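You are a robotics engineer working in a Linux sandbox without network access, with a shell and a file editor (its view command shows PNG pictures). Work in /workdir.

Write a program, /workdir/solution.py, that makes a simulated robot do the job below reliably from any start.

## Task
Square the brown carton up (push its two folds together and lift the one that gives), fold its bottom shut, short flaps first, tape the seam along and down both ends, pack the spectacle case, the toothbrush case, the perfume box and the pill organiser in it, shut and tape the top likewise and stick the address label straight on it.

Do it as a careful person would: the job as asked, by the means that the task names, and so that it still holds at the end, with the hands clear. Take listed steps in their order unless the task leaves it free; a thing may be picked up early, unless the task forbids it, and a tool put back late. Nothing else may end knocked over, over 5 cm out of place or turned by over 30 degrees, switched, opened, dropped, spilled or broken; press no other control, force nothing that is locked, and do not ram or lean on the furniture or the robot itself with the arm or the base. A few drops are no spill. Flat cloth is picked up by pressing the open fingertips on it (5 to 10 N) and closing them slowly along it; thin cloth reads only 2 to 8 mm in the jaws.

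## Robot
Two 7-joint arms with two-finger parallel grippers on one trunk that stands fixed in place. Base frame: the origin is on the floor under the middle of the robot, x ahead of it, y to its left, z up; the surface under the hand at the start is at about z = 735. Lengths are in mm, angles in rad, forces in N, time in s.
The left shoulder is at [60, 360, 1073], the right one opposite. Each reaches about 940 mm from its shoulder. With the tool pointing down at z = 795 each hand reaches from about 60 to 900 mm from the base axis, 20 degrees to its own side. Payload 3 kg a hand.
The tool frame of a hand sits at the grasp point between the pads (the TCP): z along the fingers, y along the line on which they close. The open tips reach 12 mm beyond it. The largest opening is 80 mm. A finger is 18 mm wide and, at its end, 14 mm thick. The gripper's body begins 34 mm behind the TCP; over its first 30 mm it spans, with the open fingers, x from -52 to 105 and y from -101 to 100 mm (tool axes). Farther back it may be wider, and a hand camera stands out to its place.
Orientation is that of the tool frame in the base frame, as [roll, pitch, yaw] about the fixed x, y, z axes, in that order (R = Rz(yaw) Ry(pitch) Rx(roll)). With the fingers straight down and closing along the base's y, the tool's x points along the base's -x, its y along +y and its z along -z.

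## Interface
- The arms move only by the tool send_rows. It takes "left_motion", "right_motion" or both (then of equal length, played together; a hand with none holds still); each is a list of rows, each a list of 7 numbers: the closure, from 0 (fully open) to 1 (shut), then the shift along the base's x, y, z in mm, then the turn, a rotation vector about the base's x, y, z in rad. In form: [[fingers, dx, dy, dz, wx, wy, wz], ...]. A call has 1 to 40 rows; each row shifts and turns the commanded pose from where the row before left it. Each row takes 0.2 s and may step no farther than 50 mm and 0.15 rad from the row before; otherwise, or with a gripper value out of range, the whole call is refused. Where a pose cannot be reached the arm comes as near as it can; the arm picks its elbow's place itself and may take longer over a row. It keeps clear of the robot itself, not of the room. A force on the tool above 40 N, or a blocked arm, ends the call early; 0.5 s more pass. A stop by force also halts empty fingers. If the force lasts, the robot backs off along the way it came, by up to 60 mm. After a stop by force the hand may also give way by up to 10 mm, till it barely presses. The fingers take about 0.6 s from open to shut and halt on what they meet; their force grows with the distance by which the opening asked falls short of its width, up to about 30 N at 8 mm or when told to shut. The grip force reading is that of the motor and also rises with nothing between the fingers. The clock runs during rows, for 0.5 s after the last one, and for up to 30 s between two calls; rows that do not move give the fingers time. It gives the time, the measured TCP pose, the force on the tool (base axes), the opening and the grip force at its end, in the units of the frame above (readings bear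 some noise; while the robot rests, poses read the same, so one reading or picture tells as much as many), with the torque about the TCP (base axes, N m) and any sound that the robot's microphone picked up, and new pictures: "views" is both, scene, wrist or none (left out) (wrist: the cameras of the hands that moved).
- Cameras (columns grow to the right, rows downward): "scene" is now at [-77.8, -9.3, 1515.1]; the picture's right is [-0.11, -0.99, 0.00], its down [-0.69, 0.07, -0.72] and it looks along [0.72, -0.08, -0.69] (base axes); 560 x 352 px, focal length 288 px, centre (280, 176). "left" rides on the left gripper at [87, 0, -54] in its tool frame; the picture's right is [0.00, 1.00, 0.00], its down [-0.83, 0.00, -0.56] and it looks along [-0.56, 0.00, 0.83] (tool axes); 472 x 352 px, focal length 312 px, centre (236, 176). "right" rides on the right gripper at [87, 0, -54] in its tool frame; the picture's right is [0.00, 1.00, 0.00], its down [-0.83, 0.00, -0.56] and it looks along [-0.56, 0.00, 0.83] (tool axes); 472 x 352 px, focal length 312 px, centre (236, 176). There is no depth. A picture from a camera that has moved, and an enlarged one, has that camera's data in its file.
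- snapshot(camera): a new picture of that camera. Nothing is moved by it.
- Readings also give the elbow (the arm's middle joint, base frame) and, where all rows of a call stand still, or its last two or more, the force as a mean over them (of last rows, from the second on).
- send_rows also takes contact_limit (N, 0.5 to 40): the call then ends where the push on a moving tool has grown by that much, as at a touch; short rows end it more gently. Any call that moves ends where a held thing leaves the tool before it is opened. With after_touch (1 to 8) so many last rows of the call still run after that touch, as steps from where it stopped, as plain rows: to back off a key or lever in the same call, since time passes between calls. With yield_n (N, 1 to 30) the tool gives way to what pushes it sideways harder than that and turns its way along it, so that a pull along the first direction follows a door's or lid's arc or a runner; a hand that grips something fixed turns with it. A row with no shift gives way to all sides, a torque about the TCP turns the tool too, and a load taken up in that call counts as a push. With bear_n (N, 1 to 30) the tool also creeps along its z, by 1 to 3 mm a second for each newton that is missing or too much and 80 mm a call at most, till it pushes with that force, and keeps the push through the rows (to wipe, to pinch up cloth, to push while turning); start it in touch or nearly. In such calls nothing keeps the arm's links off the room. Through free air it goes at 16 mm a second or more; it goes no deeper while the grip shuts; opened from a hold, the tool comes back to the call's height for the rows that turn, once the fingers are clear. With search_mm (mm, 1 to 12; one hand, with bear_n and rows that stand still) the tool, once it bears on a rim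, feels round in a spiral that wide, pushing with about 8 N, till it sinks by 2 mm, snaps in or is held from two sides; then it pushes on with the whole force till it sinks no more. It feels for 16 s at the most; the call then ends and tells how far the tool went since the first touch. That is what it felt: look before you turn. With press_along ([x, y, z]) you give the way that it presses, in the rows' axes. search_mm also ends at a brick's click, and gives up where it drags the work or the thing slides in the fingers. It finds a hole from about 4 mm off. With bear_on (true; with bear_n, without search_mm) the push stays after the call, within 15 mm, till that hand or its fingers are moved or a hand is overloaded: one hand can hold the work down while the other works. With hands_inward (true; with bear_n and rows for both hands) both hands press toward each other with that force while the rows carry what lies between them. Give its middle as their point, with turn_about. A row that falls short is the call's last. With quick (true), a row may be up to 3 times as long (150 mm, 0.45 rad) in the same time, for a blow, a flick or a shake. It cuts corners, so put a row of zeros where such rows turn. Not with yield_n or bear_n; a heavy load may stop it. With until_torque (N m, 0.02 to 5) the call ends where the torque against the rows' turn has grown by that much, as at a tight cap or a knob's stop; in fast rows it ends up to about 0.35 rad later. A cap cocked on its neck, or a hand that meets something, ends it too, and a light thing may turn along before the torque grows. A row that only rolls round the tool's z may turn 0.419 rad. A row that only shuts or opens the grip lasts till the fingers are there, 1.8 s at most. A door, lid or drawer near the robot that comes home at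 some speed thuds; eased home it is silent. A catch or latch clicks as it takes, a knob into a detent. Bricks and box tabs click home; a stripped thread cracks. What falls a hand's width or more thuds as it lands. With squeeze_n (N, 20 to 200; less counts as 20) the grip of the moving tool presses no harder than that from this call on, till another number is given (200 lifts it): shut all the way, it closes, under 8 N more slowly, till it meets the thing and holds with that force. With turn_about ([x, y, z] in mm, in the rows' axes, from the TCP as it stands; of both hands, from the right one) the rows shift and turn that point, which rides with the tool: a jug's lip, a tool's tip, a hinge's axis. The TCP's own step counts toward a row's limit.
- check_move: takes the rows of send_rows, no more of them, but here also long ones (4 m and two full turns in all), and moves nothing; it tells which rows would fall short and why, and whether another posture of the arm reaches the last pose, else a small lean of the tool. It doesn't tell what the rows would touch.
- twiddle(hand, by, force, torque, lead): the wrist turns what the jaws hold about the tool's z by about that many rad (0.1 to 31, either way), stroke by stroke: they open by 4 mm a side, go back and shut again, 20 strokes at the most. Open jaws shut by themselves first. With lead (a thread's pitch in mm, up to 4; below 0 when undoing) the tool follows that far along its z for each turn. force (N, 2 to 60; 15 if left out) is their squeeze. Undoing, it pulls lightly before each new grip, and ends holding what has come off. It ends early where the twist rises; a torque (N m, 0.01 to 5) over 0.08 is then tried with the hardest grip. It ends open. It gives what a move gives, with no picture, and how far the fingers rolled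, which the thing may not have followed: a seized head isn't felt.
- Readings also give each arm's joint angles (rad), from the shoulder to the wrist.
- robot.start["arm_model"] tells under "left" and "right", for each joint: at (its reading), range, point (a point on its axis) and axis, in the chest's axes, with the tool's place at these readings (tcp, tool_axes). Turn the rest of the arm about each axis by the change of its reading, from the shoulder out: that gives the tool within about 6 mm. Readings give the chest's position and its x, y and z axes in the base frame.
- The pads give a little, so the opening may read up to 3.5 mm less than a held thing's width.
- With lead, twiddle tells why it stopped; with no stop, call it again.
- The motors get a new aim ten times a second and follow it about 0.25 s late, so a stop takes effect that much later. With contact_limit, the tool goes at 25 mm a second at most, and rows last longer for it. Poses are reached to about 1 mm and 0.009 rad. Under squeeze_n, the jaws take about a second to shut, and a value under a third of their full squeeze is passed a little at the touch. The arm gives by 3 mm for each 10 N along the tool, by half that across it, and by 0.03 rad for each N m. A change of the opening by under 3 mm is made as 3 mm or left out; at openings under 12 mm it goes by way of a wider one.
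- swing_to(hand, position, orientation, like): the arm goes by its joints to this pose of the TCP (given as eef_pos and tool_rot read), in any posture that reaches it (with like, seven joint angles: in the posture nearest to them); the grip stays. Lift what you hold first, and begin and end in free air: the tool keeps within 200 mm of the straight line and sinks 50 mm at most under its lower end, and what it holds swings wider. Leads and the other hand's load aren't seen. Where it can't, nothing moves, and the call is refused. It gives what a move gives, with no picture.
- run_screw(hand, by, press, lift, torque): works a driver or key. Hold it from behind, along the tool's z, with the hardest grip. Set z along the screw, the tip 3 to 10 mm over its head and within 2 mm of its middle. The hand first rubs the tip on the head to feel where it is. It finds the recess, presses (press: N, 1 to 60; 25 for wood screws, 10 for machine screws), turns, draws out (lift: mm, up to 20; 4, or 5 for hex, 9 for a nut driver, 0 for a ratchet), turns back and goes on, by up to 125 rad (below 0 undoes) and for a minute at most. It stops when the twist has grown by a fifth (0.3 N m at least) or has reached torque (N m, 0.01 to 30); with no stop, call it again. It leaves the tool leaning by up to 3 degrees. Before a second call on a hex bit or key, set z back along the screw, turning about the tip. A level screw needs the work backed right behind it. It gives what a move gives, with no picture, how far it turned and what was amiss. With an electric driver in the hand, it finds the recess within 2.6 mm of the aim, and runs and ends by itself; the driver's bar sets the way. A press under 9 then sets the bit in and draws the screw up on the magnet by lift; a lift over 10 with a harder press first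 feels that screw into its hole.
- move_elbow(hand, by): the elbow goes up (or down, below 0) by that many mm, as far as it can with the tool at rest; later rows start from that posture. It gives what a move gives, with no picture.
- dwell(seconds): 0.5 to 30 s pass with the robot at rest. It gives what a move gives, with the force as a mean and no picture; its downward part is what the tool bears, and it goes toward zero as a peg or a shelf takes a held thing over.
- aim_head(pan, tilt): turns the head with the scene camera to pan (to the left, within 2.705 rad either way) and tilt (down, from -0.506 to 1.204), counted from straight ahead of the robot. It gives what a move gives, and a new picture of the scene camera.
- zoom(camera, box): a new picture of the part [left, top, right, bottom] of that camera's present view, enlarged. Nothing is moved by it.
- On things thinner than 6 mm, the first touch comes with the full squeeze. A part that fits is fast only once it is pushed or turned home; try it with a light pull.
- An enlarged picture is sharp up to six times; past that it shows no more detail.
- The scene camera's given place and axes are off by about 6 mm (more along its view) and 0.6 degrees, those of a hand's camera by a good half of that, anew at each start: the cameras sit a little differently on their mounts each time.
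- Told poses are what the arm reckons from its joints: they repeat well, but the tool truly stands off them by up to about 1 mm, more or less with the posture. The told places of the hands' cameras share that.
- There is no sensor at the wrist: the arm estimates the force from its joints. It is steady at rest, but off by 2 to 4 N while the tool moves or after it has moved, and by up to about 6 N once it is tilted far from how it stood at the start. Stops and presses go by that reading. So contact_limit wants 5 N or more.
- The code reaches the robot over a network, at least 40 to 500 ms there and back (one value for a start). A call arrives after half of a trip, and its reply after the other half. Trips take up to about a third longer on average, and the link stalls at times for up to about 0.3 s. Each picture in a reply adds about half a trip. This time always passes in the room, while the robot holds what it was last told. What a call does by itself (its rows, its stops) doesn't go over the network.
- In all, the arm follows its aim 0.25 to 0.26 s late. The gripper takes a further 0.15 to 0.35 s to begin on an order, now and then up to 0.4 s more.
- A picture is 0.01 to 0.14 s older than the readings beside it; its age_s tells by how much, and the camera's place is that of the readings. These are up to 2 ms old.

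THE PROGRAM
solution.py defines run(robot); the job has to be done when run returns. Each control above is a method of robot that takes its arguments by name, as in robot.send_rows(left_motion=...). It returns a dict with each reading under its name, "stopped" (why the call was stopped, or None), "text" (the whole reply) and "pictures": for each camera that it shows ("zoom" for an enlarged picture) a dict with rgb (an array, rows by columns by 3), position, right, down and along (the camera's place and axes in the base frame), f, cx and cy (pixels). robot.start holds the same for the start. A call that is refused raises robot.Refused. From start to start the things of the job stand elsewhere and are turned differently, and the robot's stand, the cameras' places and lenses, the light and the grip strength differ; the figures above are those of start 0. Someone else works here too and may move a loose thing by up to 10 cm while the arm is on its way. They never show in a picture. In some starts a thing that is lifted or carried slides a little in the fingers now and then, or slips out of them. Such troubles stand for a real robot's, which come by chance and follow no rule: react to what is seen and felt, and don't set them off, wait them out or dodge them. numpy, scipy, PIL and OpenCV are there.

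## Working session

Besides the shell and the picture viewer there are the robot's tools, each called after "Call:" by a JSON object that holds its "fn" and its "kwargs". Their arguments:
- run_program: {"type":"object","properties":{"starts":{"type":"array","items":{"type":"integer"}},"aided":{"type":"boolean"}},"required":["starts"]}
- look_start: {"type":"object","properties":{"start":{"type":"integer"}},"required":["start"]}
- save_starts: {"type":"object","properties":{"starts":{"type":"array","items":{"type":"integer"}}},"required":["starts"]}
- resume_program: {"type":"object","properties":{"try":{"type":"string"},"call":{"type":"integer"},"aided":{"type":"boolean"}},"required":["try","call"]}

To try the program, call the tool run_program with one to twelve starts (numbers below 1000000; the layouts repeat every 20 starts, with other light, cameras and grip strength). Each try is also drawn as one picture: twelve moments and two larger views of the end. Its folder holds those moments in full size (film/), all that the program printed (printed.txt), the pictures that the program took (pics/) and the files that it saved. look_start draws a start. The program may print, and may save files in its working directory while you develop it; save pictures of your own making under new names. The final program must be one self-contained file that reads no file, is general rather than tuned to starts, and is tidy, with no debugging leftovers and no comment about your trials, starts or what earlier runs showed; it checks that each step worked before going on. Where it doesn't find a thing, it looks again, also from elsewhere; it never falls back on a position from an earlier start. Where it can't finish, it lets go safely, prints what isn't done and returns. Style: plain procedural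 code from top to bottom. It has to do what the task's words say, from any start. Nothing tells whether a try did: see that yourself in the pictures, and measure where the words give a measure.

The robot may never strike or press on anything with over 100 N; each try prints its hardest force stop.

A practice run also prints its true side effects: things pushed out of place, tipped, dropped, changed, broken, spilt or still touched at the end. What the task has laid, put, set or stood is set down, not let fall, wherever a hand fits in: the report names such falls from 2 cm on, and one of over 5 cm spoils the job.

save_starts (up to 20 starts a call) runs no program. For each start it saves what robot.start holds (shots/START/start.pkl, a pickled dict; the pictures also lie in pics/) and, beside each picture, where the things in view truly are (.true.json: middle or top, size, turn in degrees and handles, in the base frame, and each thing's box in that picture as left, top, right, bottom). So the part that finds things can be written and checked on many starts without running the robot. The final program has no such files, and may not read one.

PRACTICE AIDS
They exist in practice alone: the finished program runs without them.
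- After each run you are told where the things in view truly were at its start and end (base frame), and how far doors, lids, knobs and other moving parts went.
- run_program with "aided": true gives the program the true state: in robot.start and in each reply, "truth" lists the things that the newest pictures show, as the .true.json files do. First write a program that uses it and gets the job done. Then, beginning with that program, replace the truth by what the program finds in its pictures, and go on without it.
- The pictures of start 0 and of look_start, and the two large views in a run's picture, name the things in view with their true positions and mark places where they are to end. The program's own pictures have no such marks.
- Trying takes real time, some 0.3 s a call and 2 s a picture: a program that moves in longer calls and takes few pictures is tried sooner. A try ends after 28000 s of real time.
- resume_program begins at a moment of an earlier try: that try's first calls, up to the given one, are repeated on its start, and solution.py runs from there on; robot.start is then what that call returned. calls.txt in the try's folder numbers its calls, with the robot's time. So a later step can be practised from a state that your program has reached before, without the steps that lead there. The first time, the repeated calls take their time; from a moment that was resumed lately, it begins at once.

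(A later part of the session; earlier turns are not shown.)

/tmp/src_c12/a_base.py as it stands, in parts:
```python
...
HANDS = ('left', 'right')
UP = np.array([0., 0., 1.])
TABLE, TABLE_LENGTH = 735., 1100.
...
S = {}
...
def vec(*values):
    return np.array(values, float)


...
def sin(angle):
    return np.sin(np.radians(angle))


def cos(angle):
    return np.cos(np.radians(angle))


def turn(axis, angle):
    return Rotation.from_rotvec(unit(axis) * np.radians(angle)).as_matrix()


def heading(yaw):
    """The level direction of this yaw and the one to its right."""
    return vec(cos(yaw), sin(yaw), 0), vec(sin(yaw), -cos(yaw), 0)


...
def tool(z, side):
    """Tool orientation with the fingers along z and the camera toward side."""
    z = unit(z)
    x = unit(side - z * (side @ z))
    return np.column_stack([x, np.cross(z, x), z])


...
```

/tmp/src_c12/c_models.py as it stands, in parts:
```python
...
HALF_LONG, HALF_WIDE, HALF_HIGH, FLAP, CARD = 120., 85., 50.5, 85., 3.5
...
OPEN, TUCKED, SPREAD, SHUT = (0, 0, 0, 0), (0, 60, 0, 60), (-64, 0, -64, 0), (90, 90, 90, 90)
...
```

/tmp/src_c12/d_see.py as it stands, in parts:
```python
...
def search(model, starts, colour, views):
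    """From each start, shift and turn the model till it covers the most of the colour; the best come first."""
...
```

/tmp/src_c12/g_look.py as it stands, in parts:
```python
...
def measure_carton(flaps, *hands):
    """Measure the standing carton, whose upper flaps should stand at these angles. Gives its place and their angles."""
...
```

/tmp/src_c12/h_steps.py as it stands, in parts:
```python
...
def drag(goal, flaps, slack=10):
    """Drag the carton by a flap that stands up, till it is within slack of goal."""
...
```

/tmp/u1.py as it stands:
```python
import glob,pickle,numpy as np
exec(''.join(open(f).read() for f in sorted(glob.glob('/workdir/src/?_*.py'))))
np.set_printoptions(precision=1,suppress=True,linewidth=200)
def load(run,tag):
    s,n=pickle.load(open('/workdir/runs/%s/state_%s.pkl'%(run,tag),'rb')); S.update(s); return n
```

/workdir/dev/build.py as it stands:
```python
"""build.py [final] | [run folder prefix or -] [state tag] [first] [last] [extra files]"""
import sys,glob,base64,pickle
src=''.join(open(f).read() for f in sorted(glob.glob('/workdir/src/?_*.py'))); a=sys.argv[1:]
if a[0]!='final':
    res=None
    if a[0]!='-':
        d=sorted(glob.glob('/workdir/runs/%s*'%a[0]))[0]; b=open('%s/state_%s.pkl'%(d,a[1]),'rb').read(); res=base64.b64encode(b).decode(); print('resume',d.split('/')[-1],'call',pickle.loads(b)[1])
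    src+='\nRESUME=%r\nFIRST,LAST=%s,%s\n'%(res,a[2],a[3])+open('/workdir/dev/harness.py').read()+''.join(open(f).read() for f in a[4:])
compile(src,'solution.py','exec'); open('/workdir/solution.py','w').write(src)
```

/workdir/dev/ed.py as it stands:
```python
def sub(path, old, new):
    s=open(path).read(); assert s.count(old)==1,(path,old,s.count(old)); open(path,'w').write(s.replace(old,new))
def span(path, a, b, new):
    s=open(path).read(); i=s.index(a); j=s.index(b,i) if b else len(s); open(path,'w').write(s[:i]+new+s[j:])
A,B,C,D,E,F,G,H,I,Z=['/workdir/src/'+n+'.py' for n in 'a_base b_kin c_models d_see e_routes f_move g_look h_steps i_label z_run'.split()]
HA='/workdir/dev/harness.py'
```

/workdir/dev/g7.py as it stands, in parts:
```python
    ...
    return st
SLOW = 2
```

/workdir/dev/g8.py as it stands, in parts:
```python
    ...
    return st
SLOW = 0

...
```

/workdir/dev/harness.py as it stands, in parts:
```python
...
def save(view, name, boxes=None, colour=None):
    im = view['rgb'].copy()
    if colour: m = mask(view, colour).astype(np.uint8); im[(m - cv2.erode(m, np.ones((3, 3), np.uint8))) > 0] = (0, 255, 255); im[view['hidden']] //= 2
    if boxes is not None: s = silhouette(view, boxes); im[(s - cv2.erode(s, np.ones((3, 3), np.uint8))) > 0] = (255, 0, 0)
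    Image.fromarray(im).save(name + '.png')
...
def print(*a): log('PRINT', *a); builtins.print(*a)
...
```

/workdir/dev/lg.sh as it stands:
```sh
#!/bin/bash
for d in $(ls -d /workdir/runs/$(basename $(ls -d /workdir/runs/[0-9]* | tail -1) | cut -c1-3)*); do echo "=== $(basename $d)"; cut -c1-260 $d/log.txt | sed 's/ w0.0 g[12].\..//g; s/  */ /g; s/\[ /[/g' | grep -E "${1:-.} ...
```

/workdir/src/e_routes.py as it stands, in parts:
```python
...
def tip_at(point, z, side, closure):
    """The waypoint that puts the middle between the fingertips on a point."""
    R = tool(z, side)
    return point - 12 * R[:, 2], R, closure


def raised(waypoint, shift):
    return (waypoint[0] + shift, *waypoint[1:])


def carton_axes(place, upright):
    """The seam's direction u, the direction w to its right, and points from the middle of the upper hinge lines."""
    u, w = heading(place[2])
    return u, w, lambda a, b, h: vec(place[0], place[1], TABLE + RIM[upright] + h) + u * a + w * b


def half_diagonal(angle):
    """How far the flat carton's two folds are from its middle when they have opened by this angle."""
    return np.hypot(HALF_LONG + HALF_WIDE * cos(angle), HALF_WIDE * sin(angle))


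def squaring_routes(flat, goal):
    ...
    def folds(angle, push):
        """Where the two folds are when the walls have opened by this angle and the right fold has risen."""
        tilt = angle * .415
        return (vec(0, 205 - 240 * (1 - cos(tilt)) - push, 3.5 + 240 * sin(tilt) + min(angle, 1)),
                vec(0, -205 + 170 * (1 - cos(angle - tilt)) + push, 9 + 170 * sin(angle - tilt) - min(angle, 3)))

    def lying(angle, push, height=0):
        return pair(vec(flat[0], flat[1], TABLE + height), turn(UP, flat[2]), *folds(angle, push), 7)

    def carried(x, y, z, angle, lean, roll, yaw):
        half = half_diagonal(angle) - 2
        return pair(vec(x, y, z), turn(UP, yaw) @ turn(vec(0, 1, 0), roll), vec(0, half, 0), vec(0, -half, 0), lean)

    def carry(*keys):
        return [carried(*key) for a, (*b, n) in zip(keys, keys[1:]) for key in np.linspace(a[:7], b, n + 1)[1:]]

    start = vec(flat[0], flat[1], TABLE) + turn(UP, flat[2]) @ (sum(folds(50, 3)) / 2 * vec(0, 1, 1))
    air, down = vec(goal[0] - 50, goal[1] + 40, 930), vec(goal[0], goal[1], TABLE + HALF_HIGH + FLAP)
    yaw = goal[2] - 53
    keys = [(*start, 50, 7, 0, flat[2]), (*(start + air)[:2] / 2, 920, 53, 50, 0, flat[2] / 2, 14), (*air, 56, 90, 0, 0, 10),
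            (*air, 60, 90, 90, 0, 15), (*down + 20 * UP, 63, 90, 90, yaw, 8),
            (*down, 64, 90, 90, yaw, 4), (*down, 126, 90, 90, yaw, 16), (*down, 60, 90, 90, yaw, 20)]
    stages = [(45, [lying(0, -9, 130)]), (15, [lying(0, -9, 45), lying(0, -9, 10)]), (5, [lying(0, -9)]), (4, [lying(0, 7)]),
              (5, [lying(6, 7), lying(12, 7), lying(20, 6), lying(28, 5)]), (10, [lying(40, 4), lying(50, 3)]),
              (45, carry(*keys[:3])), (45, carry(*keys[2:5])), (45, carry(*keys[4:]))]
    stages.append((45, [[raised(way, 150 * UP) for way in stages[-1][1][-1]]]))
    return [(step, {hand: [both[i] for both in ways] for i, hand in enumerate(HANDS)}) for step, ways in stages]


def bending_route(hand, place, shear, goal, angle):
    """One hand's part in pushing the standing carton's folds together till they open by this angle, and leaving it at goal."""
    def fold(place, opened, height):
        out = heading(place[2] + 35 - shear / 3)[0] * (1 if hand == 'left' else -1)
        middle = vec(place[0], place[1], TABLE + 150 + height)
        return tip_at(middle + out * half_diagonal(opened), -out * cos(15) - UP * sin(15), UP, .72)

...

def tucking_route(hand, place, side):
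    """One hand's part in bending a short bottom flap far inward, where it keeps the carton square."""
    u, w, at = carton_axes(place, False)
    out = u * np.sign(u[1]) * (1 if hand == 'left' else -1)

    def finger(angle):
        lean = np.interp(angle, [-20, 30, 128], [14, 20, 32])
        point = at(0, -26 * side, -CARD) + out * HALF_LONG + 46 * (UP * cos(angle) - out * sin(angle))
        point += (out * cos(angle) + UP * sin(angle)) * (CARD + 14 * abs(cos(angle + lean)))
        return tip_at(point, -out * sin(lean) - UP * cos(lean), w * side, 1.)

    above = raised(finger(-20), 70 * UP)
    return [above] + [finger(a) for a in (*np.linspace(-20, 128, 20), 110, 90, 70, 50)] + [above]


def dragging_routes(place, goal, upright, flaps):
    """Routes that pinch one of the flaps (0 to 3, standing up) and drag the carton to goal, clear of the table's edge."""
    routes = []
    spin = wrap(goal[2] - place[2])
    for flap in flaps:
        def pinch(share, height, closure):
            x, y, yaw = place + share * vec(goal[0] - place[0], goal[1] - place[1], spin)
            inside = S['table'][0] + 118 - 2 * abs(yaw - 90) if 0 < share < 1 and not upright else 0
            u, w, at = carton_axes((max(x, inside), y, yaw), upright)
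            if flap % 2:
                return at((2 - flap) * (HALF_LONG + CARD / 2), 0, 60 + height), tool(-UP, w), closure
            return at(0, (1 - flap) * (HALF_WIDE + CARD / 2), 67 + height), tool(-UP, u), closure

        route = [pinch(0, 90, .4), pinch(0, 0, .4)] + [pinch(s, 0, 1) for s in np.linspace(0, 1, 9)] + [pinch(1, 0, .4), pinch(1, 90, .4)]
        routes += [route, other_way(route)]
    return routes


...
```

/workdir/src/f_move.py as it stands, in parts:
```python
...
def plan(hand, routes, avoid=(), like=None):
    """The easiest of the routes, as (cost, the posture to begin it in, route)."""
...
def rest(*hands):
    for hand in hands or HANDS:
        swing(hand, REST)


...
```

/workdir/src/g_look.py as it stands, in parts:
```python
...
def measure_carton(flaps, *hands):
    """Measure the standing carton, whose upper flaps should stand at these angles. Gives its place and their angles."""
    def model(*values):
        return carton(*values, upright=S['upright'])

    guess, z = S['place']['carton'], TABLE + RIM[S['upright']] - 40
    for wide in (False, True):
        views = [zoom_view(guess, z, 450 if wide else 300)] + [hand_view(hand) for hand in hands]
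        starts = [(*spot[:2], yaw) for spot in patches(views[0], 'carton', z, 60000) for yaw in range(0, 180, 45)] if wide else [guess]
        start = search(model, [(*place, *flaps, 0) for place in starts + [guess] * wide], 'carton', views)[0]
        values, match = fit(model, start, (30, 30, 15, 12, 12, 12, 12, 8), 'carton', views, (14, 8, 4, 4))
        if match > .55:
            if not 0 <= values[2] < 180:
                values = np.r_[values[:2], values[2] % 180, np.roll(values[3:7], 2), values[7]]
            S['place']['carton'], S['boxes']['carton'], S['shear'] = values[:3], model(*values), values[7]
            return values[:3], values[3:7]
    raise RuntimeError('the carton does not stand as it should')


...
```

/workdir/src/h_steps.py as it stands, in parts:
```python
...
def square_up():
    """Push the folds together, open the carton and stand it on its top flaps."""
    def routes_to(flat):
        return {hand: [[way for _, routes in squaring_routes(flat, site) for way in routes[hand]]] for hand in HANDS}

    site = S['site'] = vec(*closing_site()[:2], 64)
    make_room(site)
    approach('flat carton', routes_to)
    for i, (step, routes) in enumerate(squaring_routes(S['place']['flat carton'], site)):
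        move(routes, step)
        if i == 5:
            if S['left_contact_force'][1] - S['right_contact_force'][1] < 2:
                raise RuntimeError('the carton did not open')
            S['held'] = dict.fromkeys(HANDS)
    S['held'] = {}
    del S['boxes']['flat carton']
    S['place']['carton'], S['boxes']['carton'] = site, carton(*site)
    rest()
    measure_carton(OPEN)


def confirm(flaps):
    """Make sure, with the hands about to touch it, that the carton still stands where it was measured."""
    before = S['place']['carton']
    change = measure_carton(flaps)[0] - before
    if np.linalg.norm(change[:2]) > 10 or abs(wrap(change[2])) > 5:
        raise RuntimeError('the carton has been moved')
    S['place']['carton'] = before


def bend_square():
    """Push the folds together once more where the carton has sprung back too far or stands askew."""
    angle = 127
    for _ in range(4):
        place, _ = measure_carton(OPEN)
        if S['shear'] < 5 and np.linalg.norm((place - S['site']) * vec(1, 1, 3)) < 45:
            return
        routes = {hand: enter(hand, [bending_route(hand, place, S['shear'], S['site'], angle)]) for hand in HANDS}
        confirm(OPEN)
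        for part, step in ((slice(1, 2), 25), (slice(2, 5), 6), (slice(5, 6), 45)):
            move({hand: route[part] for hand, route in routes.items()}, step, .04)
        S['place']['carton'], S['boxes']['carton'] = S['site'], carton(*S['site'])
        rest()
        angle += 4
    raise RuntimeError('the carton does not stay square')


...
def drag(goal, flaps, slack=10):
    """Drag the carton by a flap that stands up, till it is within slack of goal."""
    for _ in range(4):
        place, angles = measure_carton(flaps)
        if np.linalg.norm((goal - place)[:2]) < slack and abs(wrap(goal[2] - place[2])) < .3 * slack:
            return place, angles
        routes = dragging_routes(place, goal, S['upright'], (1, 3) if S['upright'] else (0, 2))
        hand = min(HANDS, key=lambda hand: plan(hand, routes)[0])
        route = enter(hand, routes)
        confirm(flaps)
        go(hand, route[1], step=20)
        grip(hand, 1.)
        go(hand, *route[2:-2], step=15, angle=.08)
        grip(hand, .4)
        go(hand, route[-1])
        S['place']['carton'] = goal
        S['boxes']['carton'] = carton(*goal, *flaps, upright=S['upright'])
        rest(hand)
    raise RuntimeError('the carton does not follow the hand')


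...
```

```bash
cd /workdir; dev/lg.sh 'drift|\] carton|FAIL|PRINT'
```

```text
=== 105_start44
[52] drift lifted [-0.8 1.3] twist -0.0 Fy 0.5 z 930
[54] drift up 70 [-1.5 -0.1] twist 0.1 Fy -1.0 z 928
[56] drift back 74 [23.2 3.1] twist -2.3 Fy -3.5 z 765
=== 105_start47
[71] drift lifted [-0.8 1.2] twist -0.1 Fy 6.7 z 929
[73] drift up 70 [1.7 2.8] twist -0.2 Fy 6.3 z 927
[75] drift back 74 [2.1 3.1] twist 0.0 Fy 3.6 z 928
[77] drift up 78 [3.6 2.9] twist -0.1 Fy 6.0 z 925
[79] drift back 82 [-16.6 -27.1] twist -1.5 Fy 1.0 z 768
=== 105_start50
[71] drift lifted [-0.2 -2.4] twist -0.1 Fy -1.2 z 929
[73] drift up 70 [-1.5 -3.3] twist 0.0 Fy -4.0 z 927
[75] drift back 74 [-1.1 -2.3] twist 0.2 Fy 0.5 z 929
[77] drift up 78 [-1.3 -2.2] twist 0.6 Fy -0.5 z 928
[79] drift back 82 [-14.8 5.3] twist 2.4 Fy -4.2 z 773
[81] drift up 86 [-14.2 5.3] twist -0.0 Fy -5.7 z 773
[83] drift back 90 [-14.1 3.6] twist 2.6 Fy -6.0 z 773
[85] drift up 94 [-13.6 4.5] twist 0.3 Fy -5.0 z 773
[87] drift back 98 [-13.1 4.1] twist 2.5 Fy -3.4 z 773
[89] drift up 102 [-13.4 3.3] twist -0.0 Fy -5.1 z 773
[91] drift back 106 [-12.6 2.7] twist 2.3 Fy -3.2 z 773
```

```bash
cd /workdir; python3 - <<'E'
exec(open('/workdir/dev/ed.py').read())
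span(E,"    start = vec(flat[0], flat[1], TABLE) + turn","    stages.append((45, [[raised",'''    start = vec(flat[0], flat[1], TABLE) + turn(UP, flat[2]) @ (sum(folds(55, 3)) / 2 * vec(0, 1, 1))
    air, down = vec(goal[0] - 20, goal[1] + 40, 930), vec(goal[0], goal[1], TABLE + HALF_HIGH + FLAP)
    yaw = goal[2] - 53
    keys = [(*start, 55, 7, 0, flat[2]), (*air, 66, 50, 0, 0, 13), (*air, 70, 90, 0, 0, 5), (*air, 76, 90, 90, 0, 14),
            (*down + 15 * UP, 80, 90, 90, yaw, 8), (*down, 82, 90, 90, yaw, 3), (*down, 127, 90, 90, yaw, 14),
            (*down, 127, 90, 90, yaw, 10), (*down, 60, 90, 90, yaw, 13)]
    stages = [(45, [lying(0, -9, 130)]), (15, [lying(0, -9, 45), lying(0, -9, 10)]), (5, [lying(0, -9)]), (4, [lying(0, 7)]),
              (5, [lying(6, 7), lying(12, 7), lying(20, 6), lying(28, 5)]), (10, [lying(42, 4), lying(55, 3)]),
              (45, carry(*keys[:5])), (45, carry(*keys[4:]))]
''')
s=open('/workdir/dev/g7.py').read().replace("SLOW = 2","SLOW = 0"); open('/workdir/dev/g7.py','w').write(s)
E
python3 dev/build.py - - 0 2 dev/g7.py
```

```text
(no output)
```

Call:
{"fn": "run_program", "kwargs": {"starts": [44,50,47,55,54,59], "aided": true}}

```text
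start 44: the program ran to its end; ended at 78 s after 57 calls; force stops 0; side effects: none; picture: runs/106_start44/film.png
truly, at the start (base frame, mm): brown carton middle [705.0, 61.0, 737.0], turned -91.0 degrees; spectacle case middle [610.0, 357.0, 752.0], turned -79.0 degrees; brown carton inside top [660.0, 62.0, 823.0], turned -91.0 degrees; toothbrush case middle [692.0, -372.0, 748.0], turned -92.0 degrees; perfume box middle [723.0, 288.0, 753.0], turned -150.0 degrees; pill organiser middle [628.0, -419.0, 746.0], turned -95.0 degrees; address label middle [882.0, 314.0, 810.0], turned -84.0 degrees; brown carton back bottom flap middle [607.0, -107.0, 747.0], turned to 0.0 degrees (shut 90.0, open 0.0); brown carton back wall middle [701.0, -109.0, 747.0], turned to 178.0 degrees (shut 90.0, open 0.0); brown carton front bottom flap middle [611.0, 63.0, 737.0], turned to 0.0 degrees (shut 90.0, open 0.0); brown carton left bottom flap middle [616.0, 98.0, 744.0], turned to 0.0 degrees (shut 90.0, open 0.0); brown carton back top flap middle [795.0, -111.0, 747.0], turned to 0.0 degrees (shut 90.0, open 0.0); brown carton left wall middle [706.0, 96.0, 744.0], turned to 2.0 degrees (shut 90.0, open 0.0); brown carton front top flap middle [799.0, 59.0, 737.0], turned to 0.0 degrees (shut 90.0, open 0.0); brown carton left top flap middle [796.0, 94.0, 744.0], turned to 0.0 degrees (shut 90.0, open 0.0)
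truly, at the end (base frame, mm): brown carton middle [601.0, 6.0, 871.0], turned -117.0 degrees; spectacle case middle [610.0, 357.0, 752.0], turned -79.0 degrees; brown carton inside top [678.0, -33.0, 916.0], turned -117.0 degrees; toothbrush case middle [692.0, -372.0, 748.0], turned -92.0 degrees; perfume box middle [723.0, 288.0, 753.0], turned -150.0 degrees; pill organiser middle [628.0, -419.0, 746.0], turned -95.0 degrees; address label middle [882.0, 314.0, 810.0], turned -84.0 degrees
truly, parts that move: brown carton back bottom flap turns from 90 (shut) to 0 (open) degrees: 0 at the start, 0 to 0 on the way, -0 at the end; brown carton back wall turns from 90 (shut) to 0 (open) degrees: 178 at the start, 90.6 to 178 on the way, 90.6 at the end; brown carton front bottom flap turns from 90 (shut) to 0 (open) degrees: 0 at the start, 0 to 0 on the way, 0 at the end; brown carton left bottom flap turns from 90 (shut) to 0 (open) degrees: 0 at the start, 0 to 0 on the way, -0 at the end; brown carton back top flap turns from 90 (shut) to 0 (open) degrees: 0 at the start, 0 to 0.1 on the way, 0.1 at the end; brown carton left wall turns from 90 (shut) to 0 (open) degrees: 2 at the start, 2 to 89.4 on the way, 89.4 at the end; brown carton front top flap turns from 90 (shut) to 0 (open) degrees: 0 at the start, 0 to 0.7 on the way, 0.7 at the end; brown carton left top flap turns from 90 (shut) to 0 (open) degrees: 0 at the start, 0 to 0 on the way, 0 at the end

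start 50: the program ran to its end; ended at 111 s after 76 calls; force stops 0; side effects: none; picture: runs/106_start50/film.png
truly, at the start (base frame, mm): brown carton middle [691.0, -17.0, 737.0], turned -85.0 degrees; spectacle case middle [685.0, 354.0, 752.0], turned 160.0 degrees; brown carton inside top [647.0, -21.0, 823.0], turned -85.0 degrees; toothbrush case middle [740.0, -427.0, 748.0], turned -84.0 degrees; perfume box middle [740.0, 189.0, 753.0], turned 49.0 degrees; pill organiser middle [671.0, -442.0, 746.0], turned -92.0 degrees; address label middle [901.0, 306.0, 810.0], turned -96.0 degrees; brown carton back bottom flap middle [611.0, -194.0, 747.0], turned to 0.0 degrees (shut 90.0, open 0.0); brown carton back wall middle [705.0, -187.0, 747.0], turned to 178.0 degrees (shut 90.0, open 0.0); brown carton front bottom flap middle [597.0, -25.0, 737.0], turned to 0.0 degrees (shut 90.0, open 0.0); brown carton left bottom flap middle [598.0, 10.0, 744.0], turned to 0.0 degrees (shut 90.0, open 0.0); brown carton back top flap middle [798.0, -179.0, 747.0], turned to 0.0 degrees (shut 90.0, open 0.0); brown carton left wall middle [688.0, 18.0, 744.0], turned to 2.0 degrees (shut 90.0, open 0.0); brown carton front top flap middle [784.0, -10.0, 737.0], turned to 0.0 degrees (shut 90.0, open 0.0); brown carton left top flap middle [778.0, 25.0, 744.0], turned to 0.0 degrees (shut 90.0, open 0.0)
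truly, at the end (base frame, mm): brown carton middle [625.0, -43.0, 871.0], turned -115.0 degrees; spectacle case middle [685.0, 354.0, 752.0], turned 160.0 degrees; brown carton inside top [704.0, -79.0, 916.0], turned -115.0 degrees; toothbrush case middle [738.0, -478.0, 748.0], turned -84.0 degrees; perfume box middle [740.0, 189.0, 753.0], turned 49.0 degrees; pill organiser middle [671.0, -442.0, 746.0], turned -92.0 degrees; address label middle [901.0, 306.0, 810.0], turned -96.0 degrees
truly, parts that move: brown carton back bottom flap turns from 90 (shut) to 0 (open) degrees: 0 at the start, 0 to 0 on the way, 0 at the end; brown carton back wall turns from 90 (shut) to 0 (open) degrees: 178 at the start, 90.2 to 178 on the way, 90.2 at the end; brown carton front bottom flap turns from 90 (shut) to 0 (open) degrees: 0 at the start, 0 to 0 on the way, 0 at the end; brown carton left bottom flap turns from 90 (shut) to 0 (open) degrees: 0 at the start, 0 to 0 on the way, 0 at the end; brown carton back top flap turns from 90 (shut) to 0 (open) degrees: 0 at the start, 0 to 0 on the way, -0 at the end; brown carton left wall turns from 90 (shut) to 0 (open) degrees: 2 at the start, 2 to 89.8 on the way, 89.8 at the end; brown carton front top flap turns from 90 (shut) to 0 (open) degrees: 0 at the start, 0 to 0.2 on the way, -0 at the end; brown carton left top flap turns from 90 (shut) to 0 (open) degrees: 0 at the start, 0 to 0 on the way, 0 at the end

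start 47: the program ran to its end; ended at 107 s after 75 calls; force stops 0; side effects: none; picture: runs/106_start47/film.png
truly, at the start (base frame, mm): brown carton middle [737.0, -47.0, 737.0], turned -90.0 degrees; spectacle case middle [641.0, 293.0, 752.0], turned -9.0 degrees; brown carton inside top [692.0, -47.0, 823.0], turned -90.0 degrees; toothbrush case middle [705.0, -534.0, 748.0], turned -80.0 degrees; perfume box middle [734.0, 127.0, 753.0], turned 114.0 degrees; pill organiser middle [622.0, -515.0, 746.0], turned -107.0 degrees; address label middle [837.0, 213.0, 810.0], turned -90.0 degrees; brown carton back bottom flap middle [643.0, -217.0, 747.0], turned to 0.0 degrees (shut 90.0, open 0.0); brown carton right bottom flap middle [647.0, -252.0, 740.0], turned to -0.0 degrees (shut 90.0, open 0.0); brown carton left bottom flap middle [647.0, -12.0, 744.0], turned to 0.0 degrees (shut 90.0, open 0.0); brown carton front bottom flap middle [643.0, -47.0, 737.0], turned to 0.0 degrees (shut 90.0, open 0.0); brown carton left wall middle [737.0, -12.0, 744.0], turned to 2.0 degrees (shut 90.0, open 0.0); brown carton back wall middle [737.0, -217.0, 747.0], turned to 178.0 degrees (shut 90.0, open 0.0); label feeder middle [863.0, 213.0, 772.0], turned -90.0 degrees; brown carton left top flap middle [827.0, -12.0, 744.0], turned to 0.0 degrees (shut 90.0, open 0.0)
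truly, at the end (base frame, mm): brown carton middle [603.0, -58.0, 871.0], turned -115.0 degrees; spectacle case middle [641.0, 293.0, 752.0], turned -9.0 degrees; brown carton inside top [682.0, -95.0, 916.0], turned -115.0 degrees; toothbrush case middle [705.0, -534.0, 748.0], turned -80.0 degrees; perfume box middle [686.0, 187.0, 753.0], turned 113.0 degrees; pill organiser middle [622.0, -515.0, 746.0], turned -107.0 degrees; address label middle [837.0, 213.0, 810.0], turned -90.0 degrees; brown carton right bottom flap middle [630.0, -206.0, 961.0], turned to -0.0 degrees (shut 90.0, open 0.0)
truly, parts that move: brown carton back bottom flap turns from 90 (shut) to 0 (open) degrees: 0 at the start, 0 to 0 on the way, 0 at the end; brown carton right bottom flap turns from 90 (shut) to 0 (open) degrees: -0 at the start, -0 to -0 on the way, -0 at the end; brown carton left bottom flap turns from 90 (shut) to 0 (open) degrees: 0 at the start, 0 to 0 on the way, 0 at the end; brown carton front bottom flap turns from 90 (shut) to 0 (open) degrees: 0 at the start, 0 to 0 on the way, 0 at the end; brown carton left wall turns from 90 (shut) to 0 (open) degrees: 2 at the start, 2 to 89.7 on the way, 89.7 at the end; brown carton back wall turns from 90 (shut) to 0 (open) degrees: 178 at the start, 90.3 to 178 on the way, 90.3 at the end; brown carton left top flap turns from 90 (shut) to 0 (open) degrees: 0 at the start, 0 to 0 on the way, 0 at the end; brown carton front top flap turns from 90 (shut) to 0 (open) degrees: 0 at the start, 0 to 0 on the way, -0 at the end

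start 55: the program ran to its end; ended at 117 s after 75 calls; force stops 0; side effects: none; picture: runs/106_start55/film.png
truly, at the start (base frame, mm): spectacle case middle [770.0, 271.0, 752.0], turned 172.0 degrees; brown carton inside top [699.0, -43.0, 823.0], turned -85.0 degrees; toothbrush case middle [809.0, -458.0, 748.0], turned -89.0 degrees; perfume box middle [840.0, 164.0, 753.0], turned 66.0 degrees; pill organiser middle [714.0, -547.0, 746.0], turned -65.0 degrees; address label middle [947.0, 223.0, 810.0], turned -72.0 degrees; brown carton back bottom flap middle [665.0, -216.0, 747.0], turned to 0.0 degrees (shut 90.0, open 0.0); brown carton back wall middle [759.0, -208.0, 747.0], turned to 178.0 degrees (shut 90.0, open 0.0); brown carton front bottom flap middle [650.0, -47.0, 737.0], turned to 0.0 degrees (shut 90.0, open 0.0); brown carton left bottom flap middle [651.0, -12.0, 744.0], turned to 0.0 degrees (shut 90.0, open 0.0); brown carton back top flap middle [852.0, -200.0, 747.0], turned to 0.0 degrees (shut 90.0, open 0.0); brown carton left wall middle [741.0, -4.0, 744.0], turned to 2.0 degrees (shut 90.0, open 0.0); brown carton front top flap middle [837.0, -31.0, 737.0], turned to 0.0 degrees (shut 90.0, open 0.0)
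truly, at the end (base frame, mm): brown carton middle [650.0, 10.0, 871.0], turned -114.0 degrees; spectacle case middle [770.0, 271.0, 752.0], turned 172.0 degrees; brown carton inside top [730.0, -26.0, 916.0], turned -114.0 degrees; toothbrush case middle [768.0, -459.0, 748.0], turned -90.0 degrees; perfume box middle [840.0, 164.0, 753.0], turned 66.0 degrees; pill organiser middle [714.0, -547.0, 746.0], turned -65.0 degrees; address label middle [947.0, 223.0, 810.0], turned -72.0 degrees
truly, parts that move: brown carton back bottom flap turns from 90 (shut) to 0 (open) degrees: 0 at the start, 0 to 0 on the way, 0 at the end; brown carton back wall turns from 90 (shut) to 0 (open) degrees: 178 at the start, 90.3 to 178 on the way, 90.3 at the end; brown carton front bottom flap turns from 90 (shut) to 0 (open) degrees: 0 at the start, 0 to 0 on the way, -0 at the end; brown carton left bottom flap turns from 90 (shut) to 0 (open) degrees: 0 at the start, 0 to 0 on the way, 0 at the end; brown carton back top flap turns from 90 (shut) to 0 (open) degrees: 0 at the start, -0.1 to 0 on the way, -0.1 at the end; brown carton left wall turns from 90 (shut) to 0 (open) degrees: 2 at the start, 2 to 89.7 on the way, 89.7 at the end; brown carton front top flap turns from 90 (shut) to 0 (open) degrees: 0 at the start, -0.2 to 0.3 on the way, -0.2 at the end; brown carton left top flap turns from 90 (shut) to 0 (open) degrees: 0 at the start, 0 to 0 on the way, 0 at the end

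start 54: the program ran to its end; ended at 86 s after 59 calls; force stops 0; side effects: none; picture: runs/106_start54/film.png
truly, at the start (base frame, mm): brown carton middle [713.0, -28.0, 737.0], turned -93.0 degrees; spectacle case middle [615.0, 276.0, 752.0], turned 95.0 degrees; brown carton inside top [668.0, -26.0, 823.0], turned -93.0 degrees; toothbrush case middle [673.0, -465.0, 748.0], turned -82.0 degrees; perfume box middle [703.0, 228.0, 753.0], turned -72.0 degrees; pill organiser middle [591.0, -396.0, 746.0], turned 77.0 degrees; address label middle [814.0, 200.0, 810.0], turned -93.0 degrees; brown carton right bottom flap middle [613.0, -228.0, 740.0], turned to -0.0 degrees (shut 90.0, open 0.0); brown carton back bottom flap middle [611.0, -193.0, 747.0], turned to 0.0 degrees (shut 90.0, open 0.0); brown carton right wall middle [703.0, -233.0, 740.0], turned to 2.0 degrees (shut 90.0, open 0.0); brown carton back wall middle [705.0, -197.0, 747.0], turned to 178.0 degrees (shut 90.0, open 0.0); brown carton back top flap middle [798.0, -202.0, 747.0], turned to 0.0 degrees (shut 90.0, open 0.0); red tape gun middle [831.0, -539.0, 764.0], turned -87.0 degrees; brown carton left bottom flap middle [625.0, 12.0, 744.0], turned to 0.0 degrees (shut 90.0, open 0.0); brown carton front bottom flap middle [619.0, -23.0, 737.0], turned to 0.0 degrees (shut 90.0, open 0.0); brown carton left wall middle [714.0, 7.0, 744.0], turned to 2.0 degrees (shut 90.0, open 0.0)
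truly, at the end (base frame, mm): brown carton middle [602.0, -61.0, 871.0], turned -115.0 degrees; spectacle case middle [615.0, 276.0, 752.0], turned 95.0 degrees; brown carton inside top [681.0, -98.0, 916.0], turned -115.0 degrees; toothbrush case middle [673.0, -465.0, 748.0], turned -82.0 degrees; perfume box middle [703.0, 228.0, 753.0], turned -72.0 degrees; pill organiser middle [591.0, -396.0, 746.0], turned 77.0 degrees; address label middle [814.0, 200.0, 810.0], turned -93.0 degrees; brown carton right bottom flap middle [629.0, -207.0, 961.0], turned to -0.0 degrees (shut 90.0, open 0.0)
truly, parts that move: brown carton right bottom flap turns from 90 (shut) to 0 (open) degrees: -0 at the start, -0 to -0 on the way, -0 at the end; brown carton back bottom flap turns from 90 (shut) to 0 (open) degrees: 0 at the start, 0 to 0 on the way, 0 at the end; brown carton right wall turns from 90 (shut) to 0 (open) degrees: 2 at the start, 2 to 90.8 on the way, 90.8 at the end; brown carton back wall turns from 90 (shut) to 0 (open) degrees: 178 at the start, 89.2 to 178 on the way, 89.2 at the end; brown carton back top flap turns from 90 (shut) to 0 (open) degrees: 0 at the start, 0 to 0.1 on the way, 0.1 at the end; brown carton left bottom flap turns from 90 (shut) to 0 (open) degrees: 0 at the start, 0 to 0 on the way, 0 at the end; brown carton front bottom flap turns from 90 (shut) to 0 (open) degrees: 0 at the start, 0 to 0 on the way, -0 at the end; brown carton left wall turns from 90 (shut) to 0 (open) degrees: 2 at the start, 2 to 90.8 on the way, 90.8 at the end

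start 59: the program ran to its end; ended at 166 s after 90 calls; force stops 0; side effects: none; picture: runs/106_start59/film.png
truly, at the start (base frame, mm): brown carton middle [722.0, -76.0, 737.0], turned -96.0 degrees; spectacle case middle [617.0, 146.0, 752.0], turned -92.0 degrees; brown carton inside top [678.0, -71.0, 823.0], turned -96.0 degrees; toothbrush case middle [732.0, -461.0, 748.0], turned -107.0 degrees; perfume box middle [752.0, 290.0, 753.0], turned -64.0 degrees; pill organiser middle [619.0, -421.0, 746.0], turned 76.0 degrees; address label middle [878.0, 208.0, 810.0], turned -106.0 degrees; brown carton back bottom flap middle [612.0, -235.0, 747.0], turned to 0.0 degrees (shut 90.0, open 0.0); brown carton back wall middle [705.0, -245.0, 747.0], turned to 178.0 degrees (shut 90.0, open 0.0); brown carton front bottom flap middle [629.0, -66.0, 737.0], turned to 0.0 degrees (shut 90.0, open 0.0); brown carton left bottom flap middle [637.0, -32.0, 744.0], turned to 0.0 degrees (shut 90.0, open 0.0); brown carton back top flap middle [799.0, -254.0, 747.0], turned to 0.0 degrees (shut 90.0, open 0.0); brown carton left wall middle [726.0, -41.0, 744.0], turned to 2.0 degrees (shut 90.0, open 0.0); brown carton front top flap middle [816.0, -85.0, 737.0], turned to 0.0 degrees (shut 90.0, open 0.0); brown carton left top flap middle [815.0, -50.0, 744.0], turned to 0.0 degrees (shut 90.0, open 0.0); label feeder middle [903.0, 201.0, 772.0], turned -106.0 degrees
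truly, at the end (base frame, mm): brown carton middle [604.0, -57.0, 871.0], turned -115.0 degrees; spectacle case middle [706.0, 159.0, 752.0], turned -92.0 degrees; brown carton inside top [683.0, -93.0, 916.0], turned -115.0 degrees; toothbrush case middle [733.0, -461.0, 748.0], turned -107.0 degrees; perfume box middle [752.0, 290.0, 753.0], turned -64.0 degrees; pill organiser middle [599.0, -442.0, 746.0], turned 76.0 degrees; address label middle [878.0, 208.0, 810.0], turned -106.0 degrees; brown carton right bottom flap middle [631.0, -205.0, 961.0], turned to -0.0 degrees (shut 90.0, open 0.0)
truly, parts that move: brown carton back bottom flap turns from 90 (shut) to 0 (open) degrees: 0 at the start, 0 to 0 on the way, 0 at the end; brown carton back wall turns from 90 (shut) to 0 (open) degrees: 178 at the start, 90.6 to 178 on the way, 90.6 at the end; brown carton front bottom flap turns from 90 (shut) to 0 (open) degrees: 0 at the start, 0 to 0 on the way, 0 at the end; brown carton left bottom flap turns from 90 (shut) to 0 (open) degrees: 0 at the start, 0 to 0 on the way, 0 at the end; brown carton back top flap turns from 90 (shut) to 0 (open) degrees: 0 at the start, 0 to 0 on the way, 0 at the end; brown carton left wall turns from 90 (shut) to 0 (open) degrees: 2 at the start, 2 to 89.4 on the way, 89.4 at the end; brown carton front top flap turns from 90 (shut) to 0 (open) degrees: 0 at the start, -0.3 to 0 on the way, -0.3 at the end; brown carton left top flap turns from 90 (shut) to 0 (open) degrees: 0 at the start, 0 to 0 on the way, 0 at the end
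Trying again, because the fingers missed the spectacle case
```

```bash
cd /workdir; dev/lg.sh 'drift|\] carton|FAIL|PRINT'
```

```text
=== 106_start44
[52] drift left -8.0 [2.8 0.1] right -7.9 [2.8 0. ] open [83.4] Fy -2.4
[57] carton [677.1 -33.2 63.1 -1.3 0.1 -2.1 0.1 -0.1] err [-1.2 0.2 0.1] [0.93] 
=== 106_start47
[70] drift left -0.9 [0.9 0.2] right -1.9 [0.8 -0. ] open [83.2] Fy 6.6
[75] carton [679. -96.8 64.2 -2.1 0.3 0. -0.8 -0.8] err [-2.7 -2.1 -0.8] [0.93] ri=-0
=== 106_start50
[71] drift left -4.2 [0.1 0.1] right -3.3 [0.1 -0.2] open [83.4] Fy -2.4
[76] carton [701.6 -78.5 64.7 -2. 0.2 0. 0.2 -0.8] err [-2.1 1.2 -0.3] [0.95] 
=== 106_start54
[54] drift left 3.2 [1.5 0.1] right 3.2 [1.5 -0.1] open [83.6] Fy 3.2
[59] carton [681.1 -96.7 64.5 -1.7 -0.6 0. -0.2 -1.9] err [0.5 1. -0.5] [0.92] ri=-0
=== 106_start55
[70] drift left -1.6 [-0.3 0. ] right -2.6 [-0.2 -0.2] open [83.1] Fy 3.5
[75] carton [729.3 -26.2 64.9 -3.4 -0.1 -1.7 -0.6 -1. ] err [0.1 -1. -1.1] [0.94] 
=== 106_start59
[47] PRINT Trying again, because the fingers missed the spectacle case
[85] drift left -4.8 [0. 0.1] right -3.9 [0.1 -0.1] open [83.5] Fy 7.3
[90] carton [681.3 -93.7 64.7 -2. 0. -0. 0.1 -0.5] err [-1.3 -0. -0.3] [0.92] ri=-0
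```

```bash
cd /workdir; python3 - <<'E'
exec(open('/workdir/dev/ed.py').read())
sub(H,'''    rest()
    measure_carton(OPEN)


def confirm''','''    rest()


def confirm''')
sub(G,'''        start = search(model, [(*place, *flaps, 0) for place in starts + [guess] * wide], 'carton', views)[0]
''','''        shears = (0, 25, 50) if wide and flaps == OPEN else (0,)
        start = search(model, [(*place, *flaps, shear) for place in starts + [guess] * wide for shear in shears], 'carton', views)[0]
''')
E
cat > /tmp/u6.py <<'E'
exec(open('/tmp/u1.py').read())
import time
d=pickle.load(open('/workdir/runs/098_start55/f079.pkl','rb')); S.update(d['S']); S['overturned']={}
zoom_view=lambda *a: d['views'][0]
S['place']['carton']=S['site']
t=time.time(); print(measure_carton(OPEN),S['shear'],time.time()-t)
for place,shear in ((S['place']['carton'],S['shear']),(vec(668,-100,31),22),(vec(720,0,45),35),(vec(700,-50,80),40),(vec(720,-50,64),50)):
    print(place,shear,[plan(h,[bending_route(h,place,shear,S['site'],127)])[0] for h in HANDS])
E
python3 /tmp/u6.py
```

```text
(array([719.7, -15. ,  48. ]), array([ 0.3, -0.7, -0.5, -0.4])) 49.93005101360976 0.8216791152954102
[719.7 -15.   48. ] 49.93005101360976 [inf, np.float64(0.5717197754550805)]
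[ 668. -100.   31.] 22 [inf, np.float64(0.717140128883883)]
[720.   0.  45.] 35 [inf, np.float64(2.319363505719312)]
[700. -50.  80.] 40 [np.float64(1.0844290531327494), np.float64(0.5473988404964621)]
[720. -50.  64.] 50 [np.float64(1.7585614002562493), np.float64(0.40139648950604695)]
```

```bash
cd /workdir; python3 - <<'E'
exec(open('/workdir/dev/ed.py').read())
sub(E,"def dragging_routes(place, goal, upright, flaps):","def dragging_routes(place, shear, goal, upright):")
sub(E,'''pinch one of the flaps (0 to 3, standing up) and drag''','''pinch one of the two flaps that stand up and drag''')
span(E,"    for flap in flaps:\n        def pinch(share","        route = [pinch(0, 90",'''    for side in (1, -1):
        def pinch(share, height, closure):
            x, y, yaw = place + share * vec(goal[0] - place[0], goal[1] - place[1], spin)
            inside = S['table'][0] + 118 - 2 * abs(yaw - 90) if 0 < share < 1 and not upright else 0
            u, w, at = carton_axes((max(x, inside), y, yaw), upright)
            if upright:
                return at(side * (HALF_LONG + CARD / 2), 0, 60 + height), tool(-UP, w), closure
            return at(-side * HALF_WIDE * sin(shear), side * (HALF_WIDE * cos(shear) + CARD / 2), 67 + height), tool(-UP, u), closure

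''')
sub(H,"dragging_routes(place, goal, S['upright'], (1, 3) if S['upright'] else (0, 2))","dragging_routes(place, S['shear'], goal, S['upright'])")
sub(H,'''    """Push the folds together once more where the carton has sprung back too far or stands askew."""
    angle = 127
    for _ in range(4):
        place, _ = measure_carton(OPEN)
        if S['shear'] < 5 and np.linalg.norm((place - S['site']) * vec(1, 1, 3)) < 45:
            return
''','''    """Push the folds together once more where the carton has sprung back too far."""
    angle = 127
    for _ in range(4):
        place, _ = drag(S['site'], OPEN, 30)
        if S['shear'] < 5:
            return
''')
span(E,"    def fold(place, opened, height):","def tucking_route",'''    def fold(place, opened, gap, height):
        out = heading(place[2] + 35 - shear * .37)[0] * (1 if hand == 'left' else -1)
        middle = vec(place[0], place[1], TABLE + 150 + height)
        return tip_at(middle + out * (half_diagonal(opened) + gap), -out * cos(15) - UP * sin(15), UP, .72)

    return ([fold(place, 90 - shear, 35, 150), fold(place, 90 - shear, 35, 0), fold(place, 110, 0, 0)]
            + [fold(goal, angle, 0, 0), fold(goal, 90, 35, 0), fold(goal, 90, 35, 150)])


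''')
E
cat > dev/g10.py <<'E'

import inspect
_sr = squaring_routes
def squaring_routes(flat, goal):
    st = _sr(flat, goal + vec(0, 0, -22))
    step, r = st[7]
    st[7] = step, {h: r[h][:5] + r[h][4:2:-1] + [(r[h][2][0] - r[h][2][1][:, 2] * k, *r[h][2][1:]) for k in range(5, 50, 5)] for h in r}
    st[8] = 45, {h: [raised(st[7][1][h][-1], 150 * UP)] for h in r}
    return st
E
python3 dev/build.py - - 0 4 dev/g10.py
```

```text
(no output)
```

Call:
{"fn": "run_program", "kwargs": {"starts": [44,54], "aided": true}}

```text
start 44: the program ran to its end; ended at 229 s after 148 calls; force stops 0; side effects: none; picture: runs/107_start44/film.png
truly, at the start (base frame, mm): brown carton middle [705.0, 61.0, 737.0], turned -91.0 degrees; spectacle case middle [610.0, 357.0, 752.0], turned -79.0 degrees; brown carton inside top [660.0, 62.0, 823.0], turned -91.0 degrees; toothbrush case middle [692.0, -372.0, 748.0], turned -92.0 degrees; perfume box middle [723.0, 288.0, 753.0], turned -150.0 degrees; pill organiser middle [628.0, -419.0, 746.0], turned -95.0 degrees; address label middle [882.0, 314.0, 810.0], turned -84.0 degrees; brown carton back bottom flap middle [607.0, -107.0, 747.0], turned to 0.0 degrees (shut 90.0, open 0.0); brown carton back wall middle [701.0, -109.0, 747.0], turned to 178.0 degrees (shut 90.0, open 0.0); brown carton front bottom flap middle [611.0, 63.0, 737.0], turned to 0.0 degrees (shut 90.0, open 0.0); brown carton left bottom flap middle [616.0, 98.0, 744.0], turned to 0.0 degrees (shut 90.0, open 0.0); brown carton back top flap middle [795.0, -111.0, 747.0], turned to 0.0 degrees (shut 90.0, open 0.0); brown carton left wall middle [706.0, 96.0, 744.0], turned to 2.0 degrees (shut 90.0, open 0.0); brown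 carton front top flap middle [799.0, 59.0, 737.0], turned to 0.0 degrees (shut 90.0, open 0.0); brown carton left top flap middle [796.0, 94.0, 744.0], turned to 0.0 degrees (shut 90.0, open 0.0)
truly, at the end (base frame, mm): brown carton middle [614.0, 23.0, 871.0], turned -120.0 degrees; spectacle case middle [610.0, 357.0, 752.0], turned -79.0 degrees; brown carton inside top [689.0, -20.0, 916.0], turned -120.0 degrees; toothbrush case middle [692.0, -372.0, 748.0], turned -92.0 degrees; perfume box middle [724.0, 348.0, 753.0], turned -149.0 degrees; pill organiser middle [628.0, -419.0, 746.0], turned -95.0 degrees; address label middle [882.0, 314.0, 810.0], turned -84.0 degrees
truly, parts that move: brown carton back bottom flap turns from 90 (shut) to 0 (open) degrees: 0 at the start, 0 to 0 on the way, 0 at the end; brown carton back wall turns from 90 (shut) to 0 (open) degrees: 178 at the start, 88.9 to 178 on the way, 91.8 at the end; brown carton front bottom flap turns from 90 (shut) to 0 (open) degrees: 0 at the start, -1.5 to 0 on the way, -1.5 at the end; brown carton left bottom flap turns from 90 (shut) to 0 (open) degrees: 0 at the start, 0 to 55.4 on the way, 55.4 at the end; brown carton back top flap turns from 90 (shut) to 0 (open) degrees: 0 at the start, 0 to 0.6 on the way, 0.4 at the end; brown carton left wall turns from 90 (shut) to 0 (open) degrees: 2 at the start, 2 to 91.1 on the way, 88.2 at the end; brown carton front top flap turns from 90 (shut) to 0 (open) degrees: 0 at the start, -0.2 to 0.8 on the way, 0.8 at the end; brown carton left top flap turns from 90 (shut) to 0 (open) degrees: 0 at the start, 0 to 0 on the way, 0 at the end
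Trying again, because something is in the way of the fingers

start 54: the program ran to its end; ended at 111 s after 80 calls; force stops 0; side effects: none; picture: runs/107_start54/film.png
truly, at the start (base frame, mm): brown carton middle [713.0, -28.0, 737.0], turned -93.0 degrees; spectacle case middle [615.0, 276.0, 752.0], turned 95.0 degrees; brown carton inside top [668.0, -26.0, 823.0], turned -93.0 degrees; toothbrush case middle [673.0, -465.0, 748.0], turned -82.0 degrees; perfume box middle [703.0, 228.0, 753.0], turned -72.0 degrees; pill organiser middle [591.0, -396.0, 746.0], turned 77.0 degrees; address label middle [814.0, 200.0, 810.0], turned -93.0 degrees; brown carton right bottom flap middle [613.0, -228.0, 740.0], turned to -0.0 degrees (shut 90.0, open 0.0); brown carton back bottom flap middle [611.0, -193.0, 747.0], turned to 0.0 degrees (shut 90.0, open 0.0); brown carton right wall middle [703.0, -233.0, 740.0], turned to 2.0 degrees (shut 90.0, open 0.0); brown carton back wall middle [705.0, -197.0, 747.0], turned to 178.0 degrees (shut 90.0, open 0.0); brown carton back top flap middle [798.0, -202.0, 747.0], turned to 0.0 degrees (shut 90.0, open 0.0); red tape gun middle [831.0, -539.0, 764.0], turned -87.0 degrees; brown carton left bottom flap middle [625.0, 12.0, 744.0], turned to 0.0 degrees (shut 90.0, open 0.0); brown carton front bottom flap middle [619.0, -23.0, 737.0], turned to 0.0 degrees (shut 90.0, open 0.0); brown carton left wall middle [714.0, 7.0, 744.0], turned to 2.0 degrees (shut 90.0, open 0.0)
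truly, at the end (base frame, mm): brown carton middle [651.0, 12.0, 737.0], turned -100.0 degrees; spectacle case middle [615.0, 276.0, 752.0], turned 95.0 degrees; brown carton inside top [607.0, 19.0, 823.0], turned -100.0 degrees; toothbrush case middle [673.0, -465.0, 748.0], turned -82.0 degrees; perfume box middle [702.0, 268.0, 753.0], turned -71.0 degrees; pill organiser middle [591.0, -396.0, 746.0], turned 77.0 degrees; address label middle [814.0, 201.0, 810.0], turned -93.0 degrees
truly, parts that move: brown carton right bottom flap turns from 90 (shut) to 0 (open) degrees: -0 at the start, -0 to 0.9 on the way, 0.9 at the end; brown carton back bottom flap turns from 90 (shut) to 0 (open) degrees: 0 at the start, 0 to 0.1 on the way, 0.1 at the end; brown carton right wall turns from 90 (shut) to 0 (open) degrees: 2 at the start, 2 to 66.2 on the way, 19.4 at the end; brown carton back wall turns from 90 (shut) to 0 (open) degrees: 178 at the start, 113.8 to 178 on the way, 160.6 at the end; brown carton back top flap turns from 90 (shut) to 0 (open) degrees: 0 at the start, -0.7 to 0 on the way, -0.7 at the end; brown carton left bottom flap turns from 90 (shut) to 0 (open) degrees: 0 at the start, 0 to 0.2 on the way, 0.2 at the end; brown carton front bottom flap turns from 90 (shut) to 0 (open) degrees: 0 at the start, 0 to 0 on the way, 0 at the end; brown carton left wall turns from 90 (shut) to 0 (open) degrees: 2 at the start, 2 to 66.2 on the way, 19.4 at the end
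Trying again, because the carton does not stand as it should
```

```bash
cd /workdir; dev/lg.sh '\] carton|FAIL|PRINT|stopped|MISS'
```

```text
=== 107_start44
[43] send_rows stopped in row 9 (left hand): touch
[43] PRINT Trying again, because something is in the way of the fingers
[63] send_rows stopped in row 10 (left hand): touch
[89] carton [680.4 -25.7 54.4 -0.9 -0. 0.3 1.7 32. ] err [-38.7 -28.9 -0.6] [0.53, 0.94] 
[93] carton [680.5 -25.8 54.4 -0.8 0.7 0.1 1.8 32. ] err [-38.5 -29. -0.6] [0.48, 0.97] ba=0 fr=0 le=0 ri=-0
[101] carton [669.3 -32.9 64.3 -1. -0.5 1.4 2. 42.9] err [-47.6 -40.9 0.3] [0.31, 0.98] 
[108] carton [669.2 -32.8 64.3 -1.2 -0.5 1.5 0. 42.4] err [-47.8 -40.7 0.3] [0.3, 0.98] ba=0 fr=-0.1 le=0 ri=-0
[115] carton [683.6 -26.1 50.6 -1.3 -0.6 0.2 0.4 4.7] err [-6.8 -5.5 -0.4] [0.93] 
[118] carton [683.6 -26. 50.6 -1.2 -1.2 0.1 0.6 4.8] err [-6.8 -5.4 -0.4] [1.0] ba=0 fr=-0.1 le=0 ri=-0
[125] carton [674. -39.2 63.3 -1.5 -0.3 -0.4 -0.1 14.5] err [-15. -18.2 -0.7] [0.95] 
[131] carton [673.5 -39. 63.2 -2.1 -0.3 -0. -0.2 14.4] err [-15.5 -18. -0.8] [0.94] ba=0 fr=0 le=0 ri=-0
[138] carton [683.5 -25.9 59.5 -1.9 -0.2 -1.1 0.1 -2. ] err [-1.6 1.5 -0.5] [0.95] 
[139] carton [683.4 -25.8 59.4 -2. 0. -1. 0.1 -1.9] err [-1.7 1.6 -0.6] [0.95] 
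[144] carton [683.4 -25.8 59.5 -2. -0.1 -0.6 -0. -1.8] err [-1.7 1.6 -0.5] [0.94] ba=0 fr=0 le=0 ri=-0
[148] carton [686.8 -22. 59.7 -0.9 60.4 -2.2 60. 1.1] err [-2.4 -1.6 -0.3] [0.88] 
=== 107_start54
[50] send_rows stopped in row 10 (left hand): touch
[76] carton [426. -60.7 80.3 -7.5 -1.5 0. -2. -0.5] err [-139.6 -87.7 0.3] [0.46, 0.4] 
[76] PRINT Trying again, because the carton does not stand as it should
[80] carton [426.2 -63.1 80.3 -7. -2.9 -0. -0.8 -0.7] err [-139.4 -90.1 0.3] [0.46, 0.38] 
[80] FAILED RuntimeError('the carton does not stand as it should') [('attempt', 939), ('bend_square', 1294), ('drag', 1322), ('measure_carton', 1823), ('measure_carton', 1070)]
```

```bash
cd /workdir; ls runs/107_start54/film; sed -n 62,76p runs/107_start54/calls.txt | tr '\n' ';'; python3 - <<'E'
from PIL import Image
import glob
fs=sorted(glob.glob('/workdir/runs/107_start54/film/*.png'))[-4:]
im=Image.new('RGB',(1280,260))
for i,f in enumerate(fs): im.paste(Image.open(f).crop((200,70,460,280)).resize((320,260)),(320*i,0))
im.save('/workdir/m.png')
E
```

```text
00_0s.png
01_6s.png
02_17s.png
03_30s.png
04_34s.png
05_35s.png
06_44s.png
07_58s.png
08_72s.png
09_84s.png
10_100s.png
11_111s.png
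62 73.9 s snapshot;63 74.1 s snapshot;64 75.9 s send_rows;65 78.3 s send_rows;66 79.3 s send_rows;67 80.8 s send_rows;68 83.8 s send_rows;69 85.7 s send_rows;70 94.3 s send_rows;71 98.2 s send_rows;72 100.3 s send_rows;73 103.3 s swing_to;74 106.1 s swing_to;75 106.2 s zoom;76 106.8 s zoom;
```

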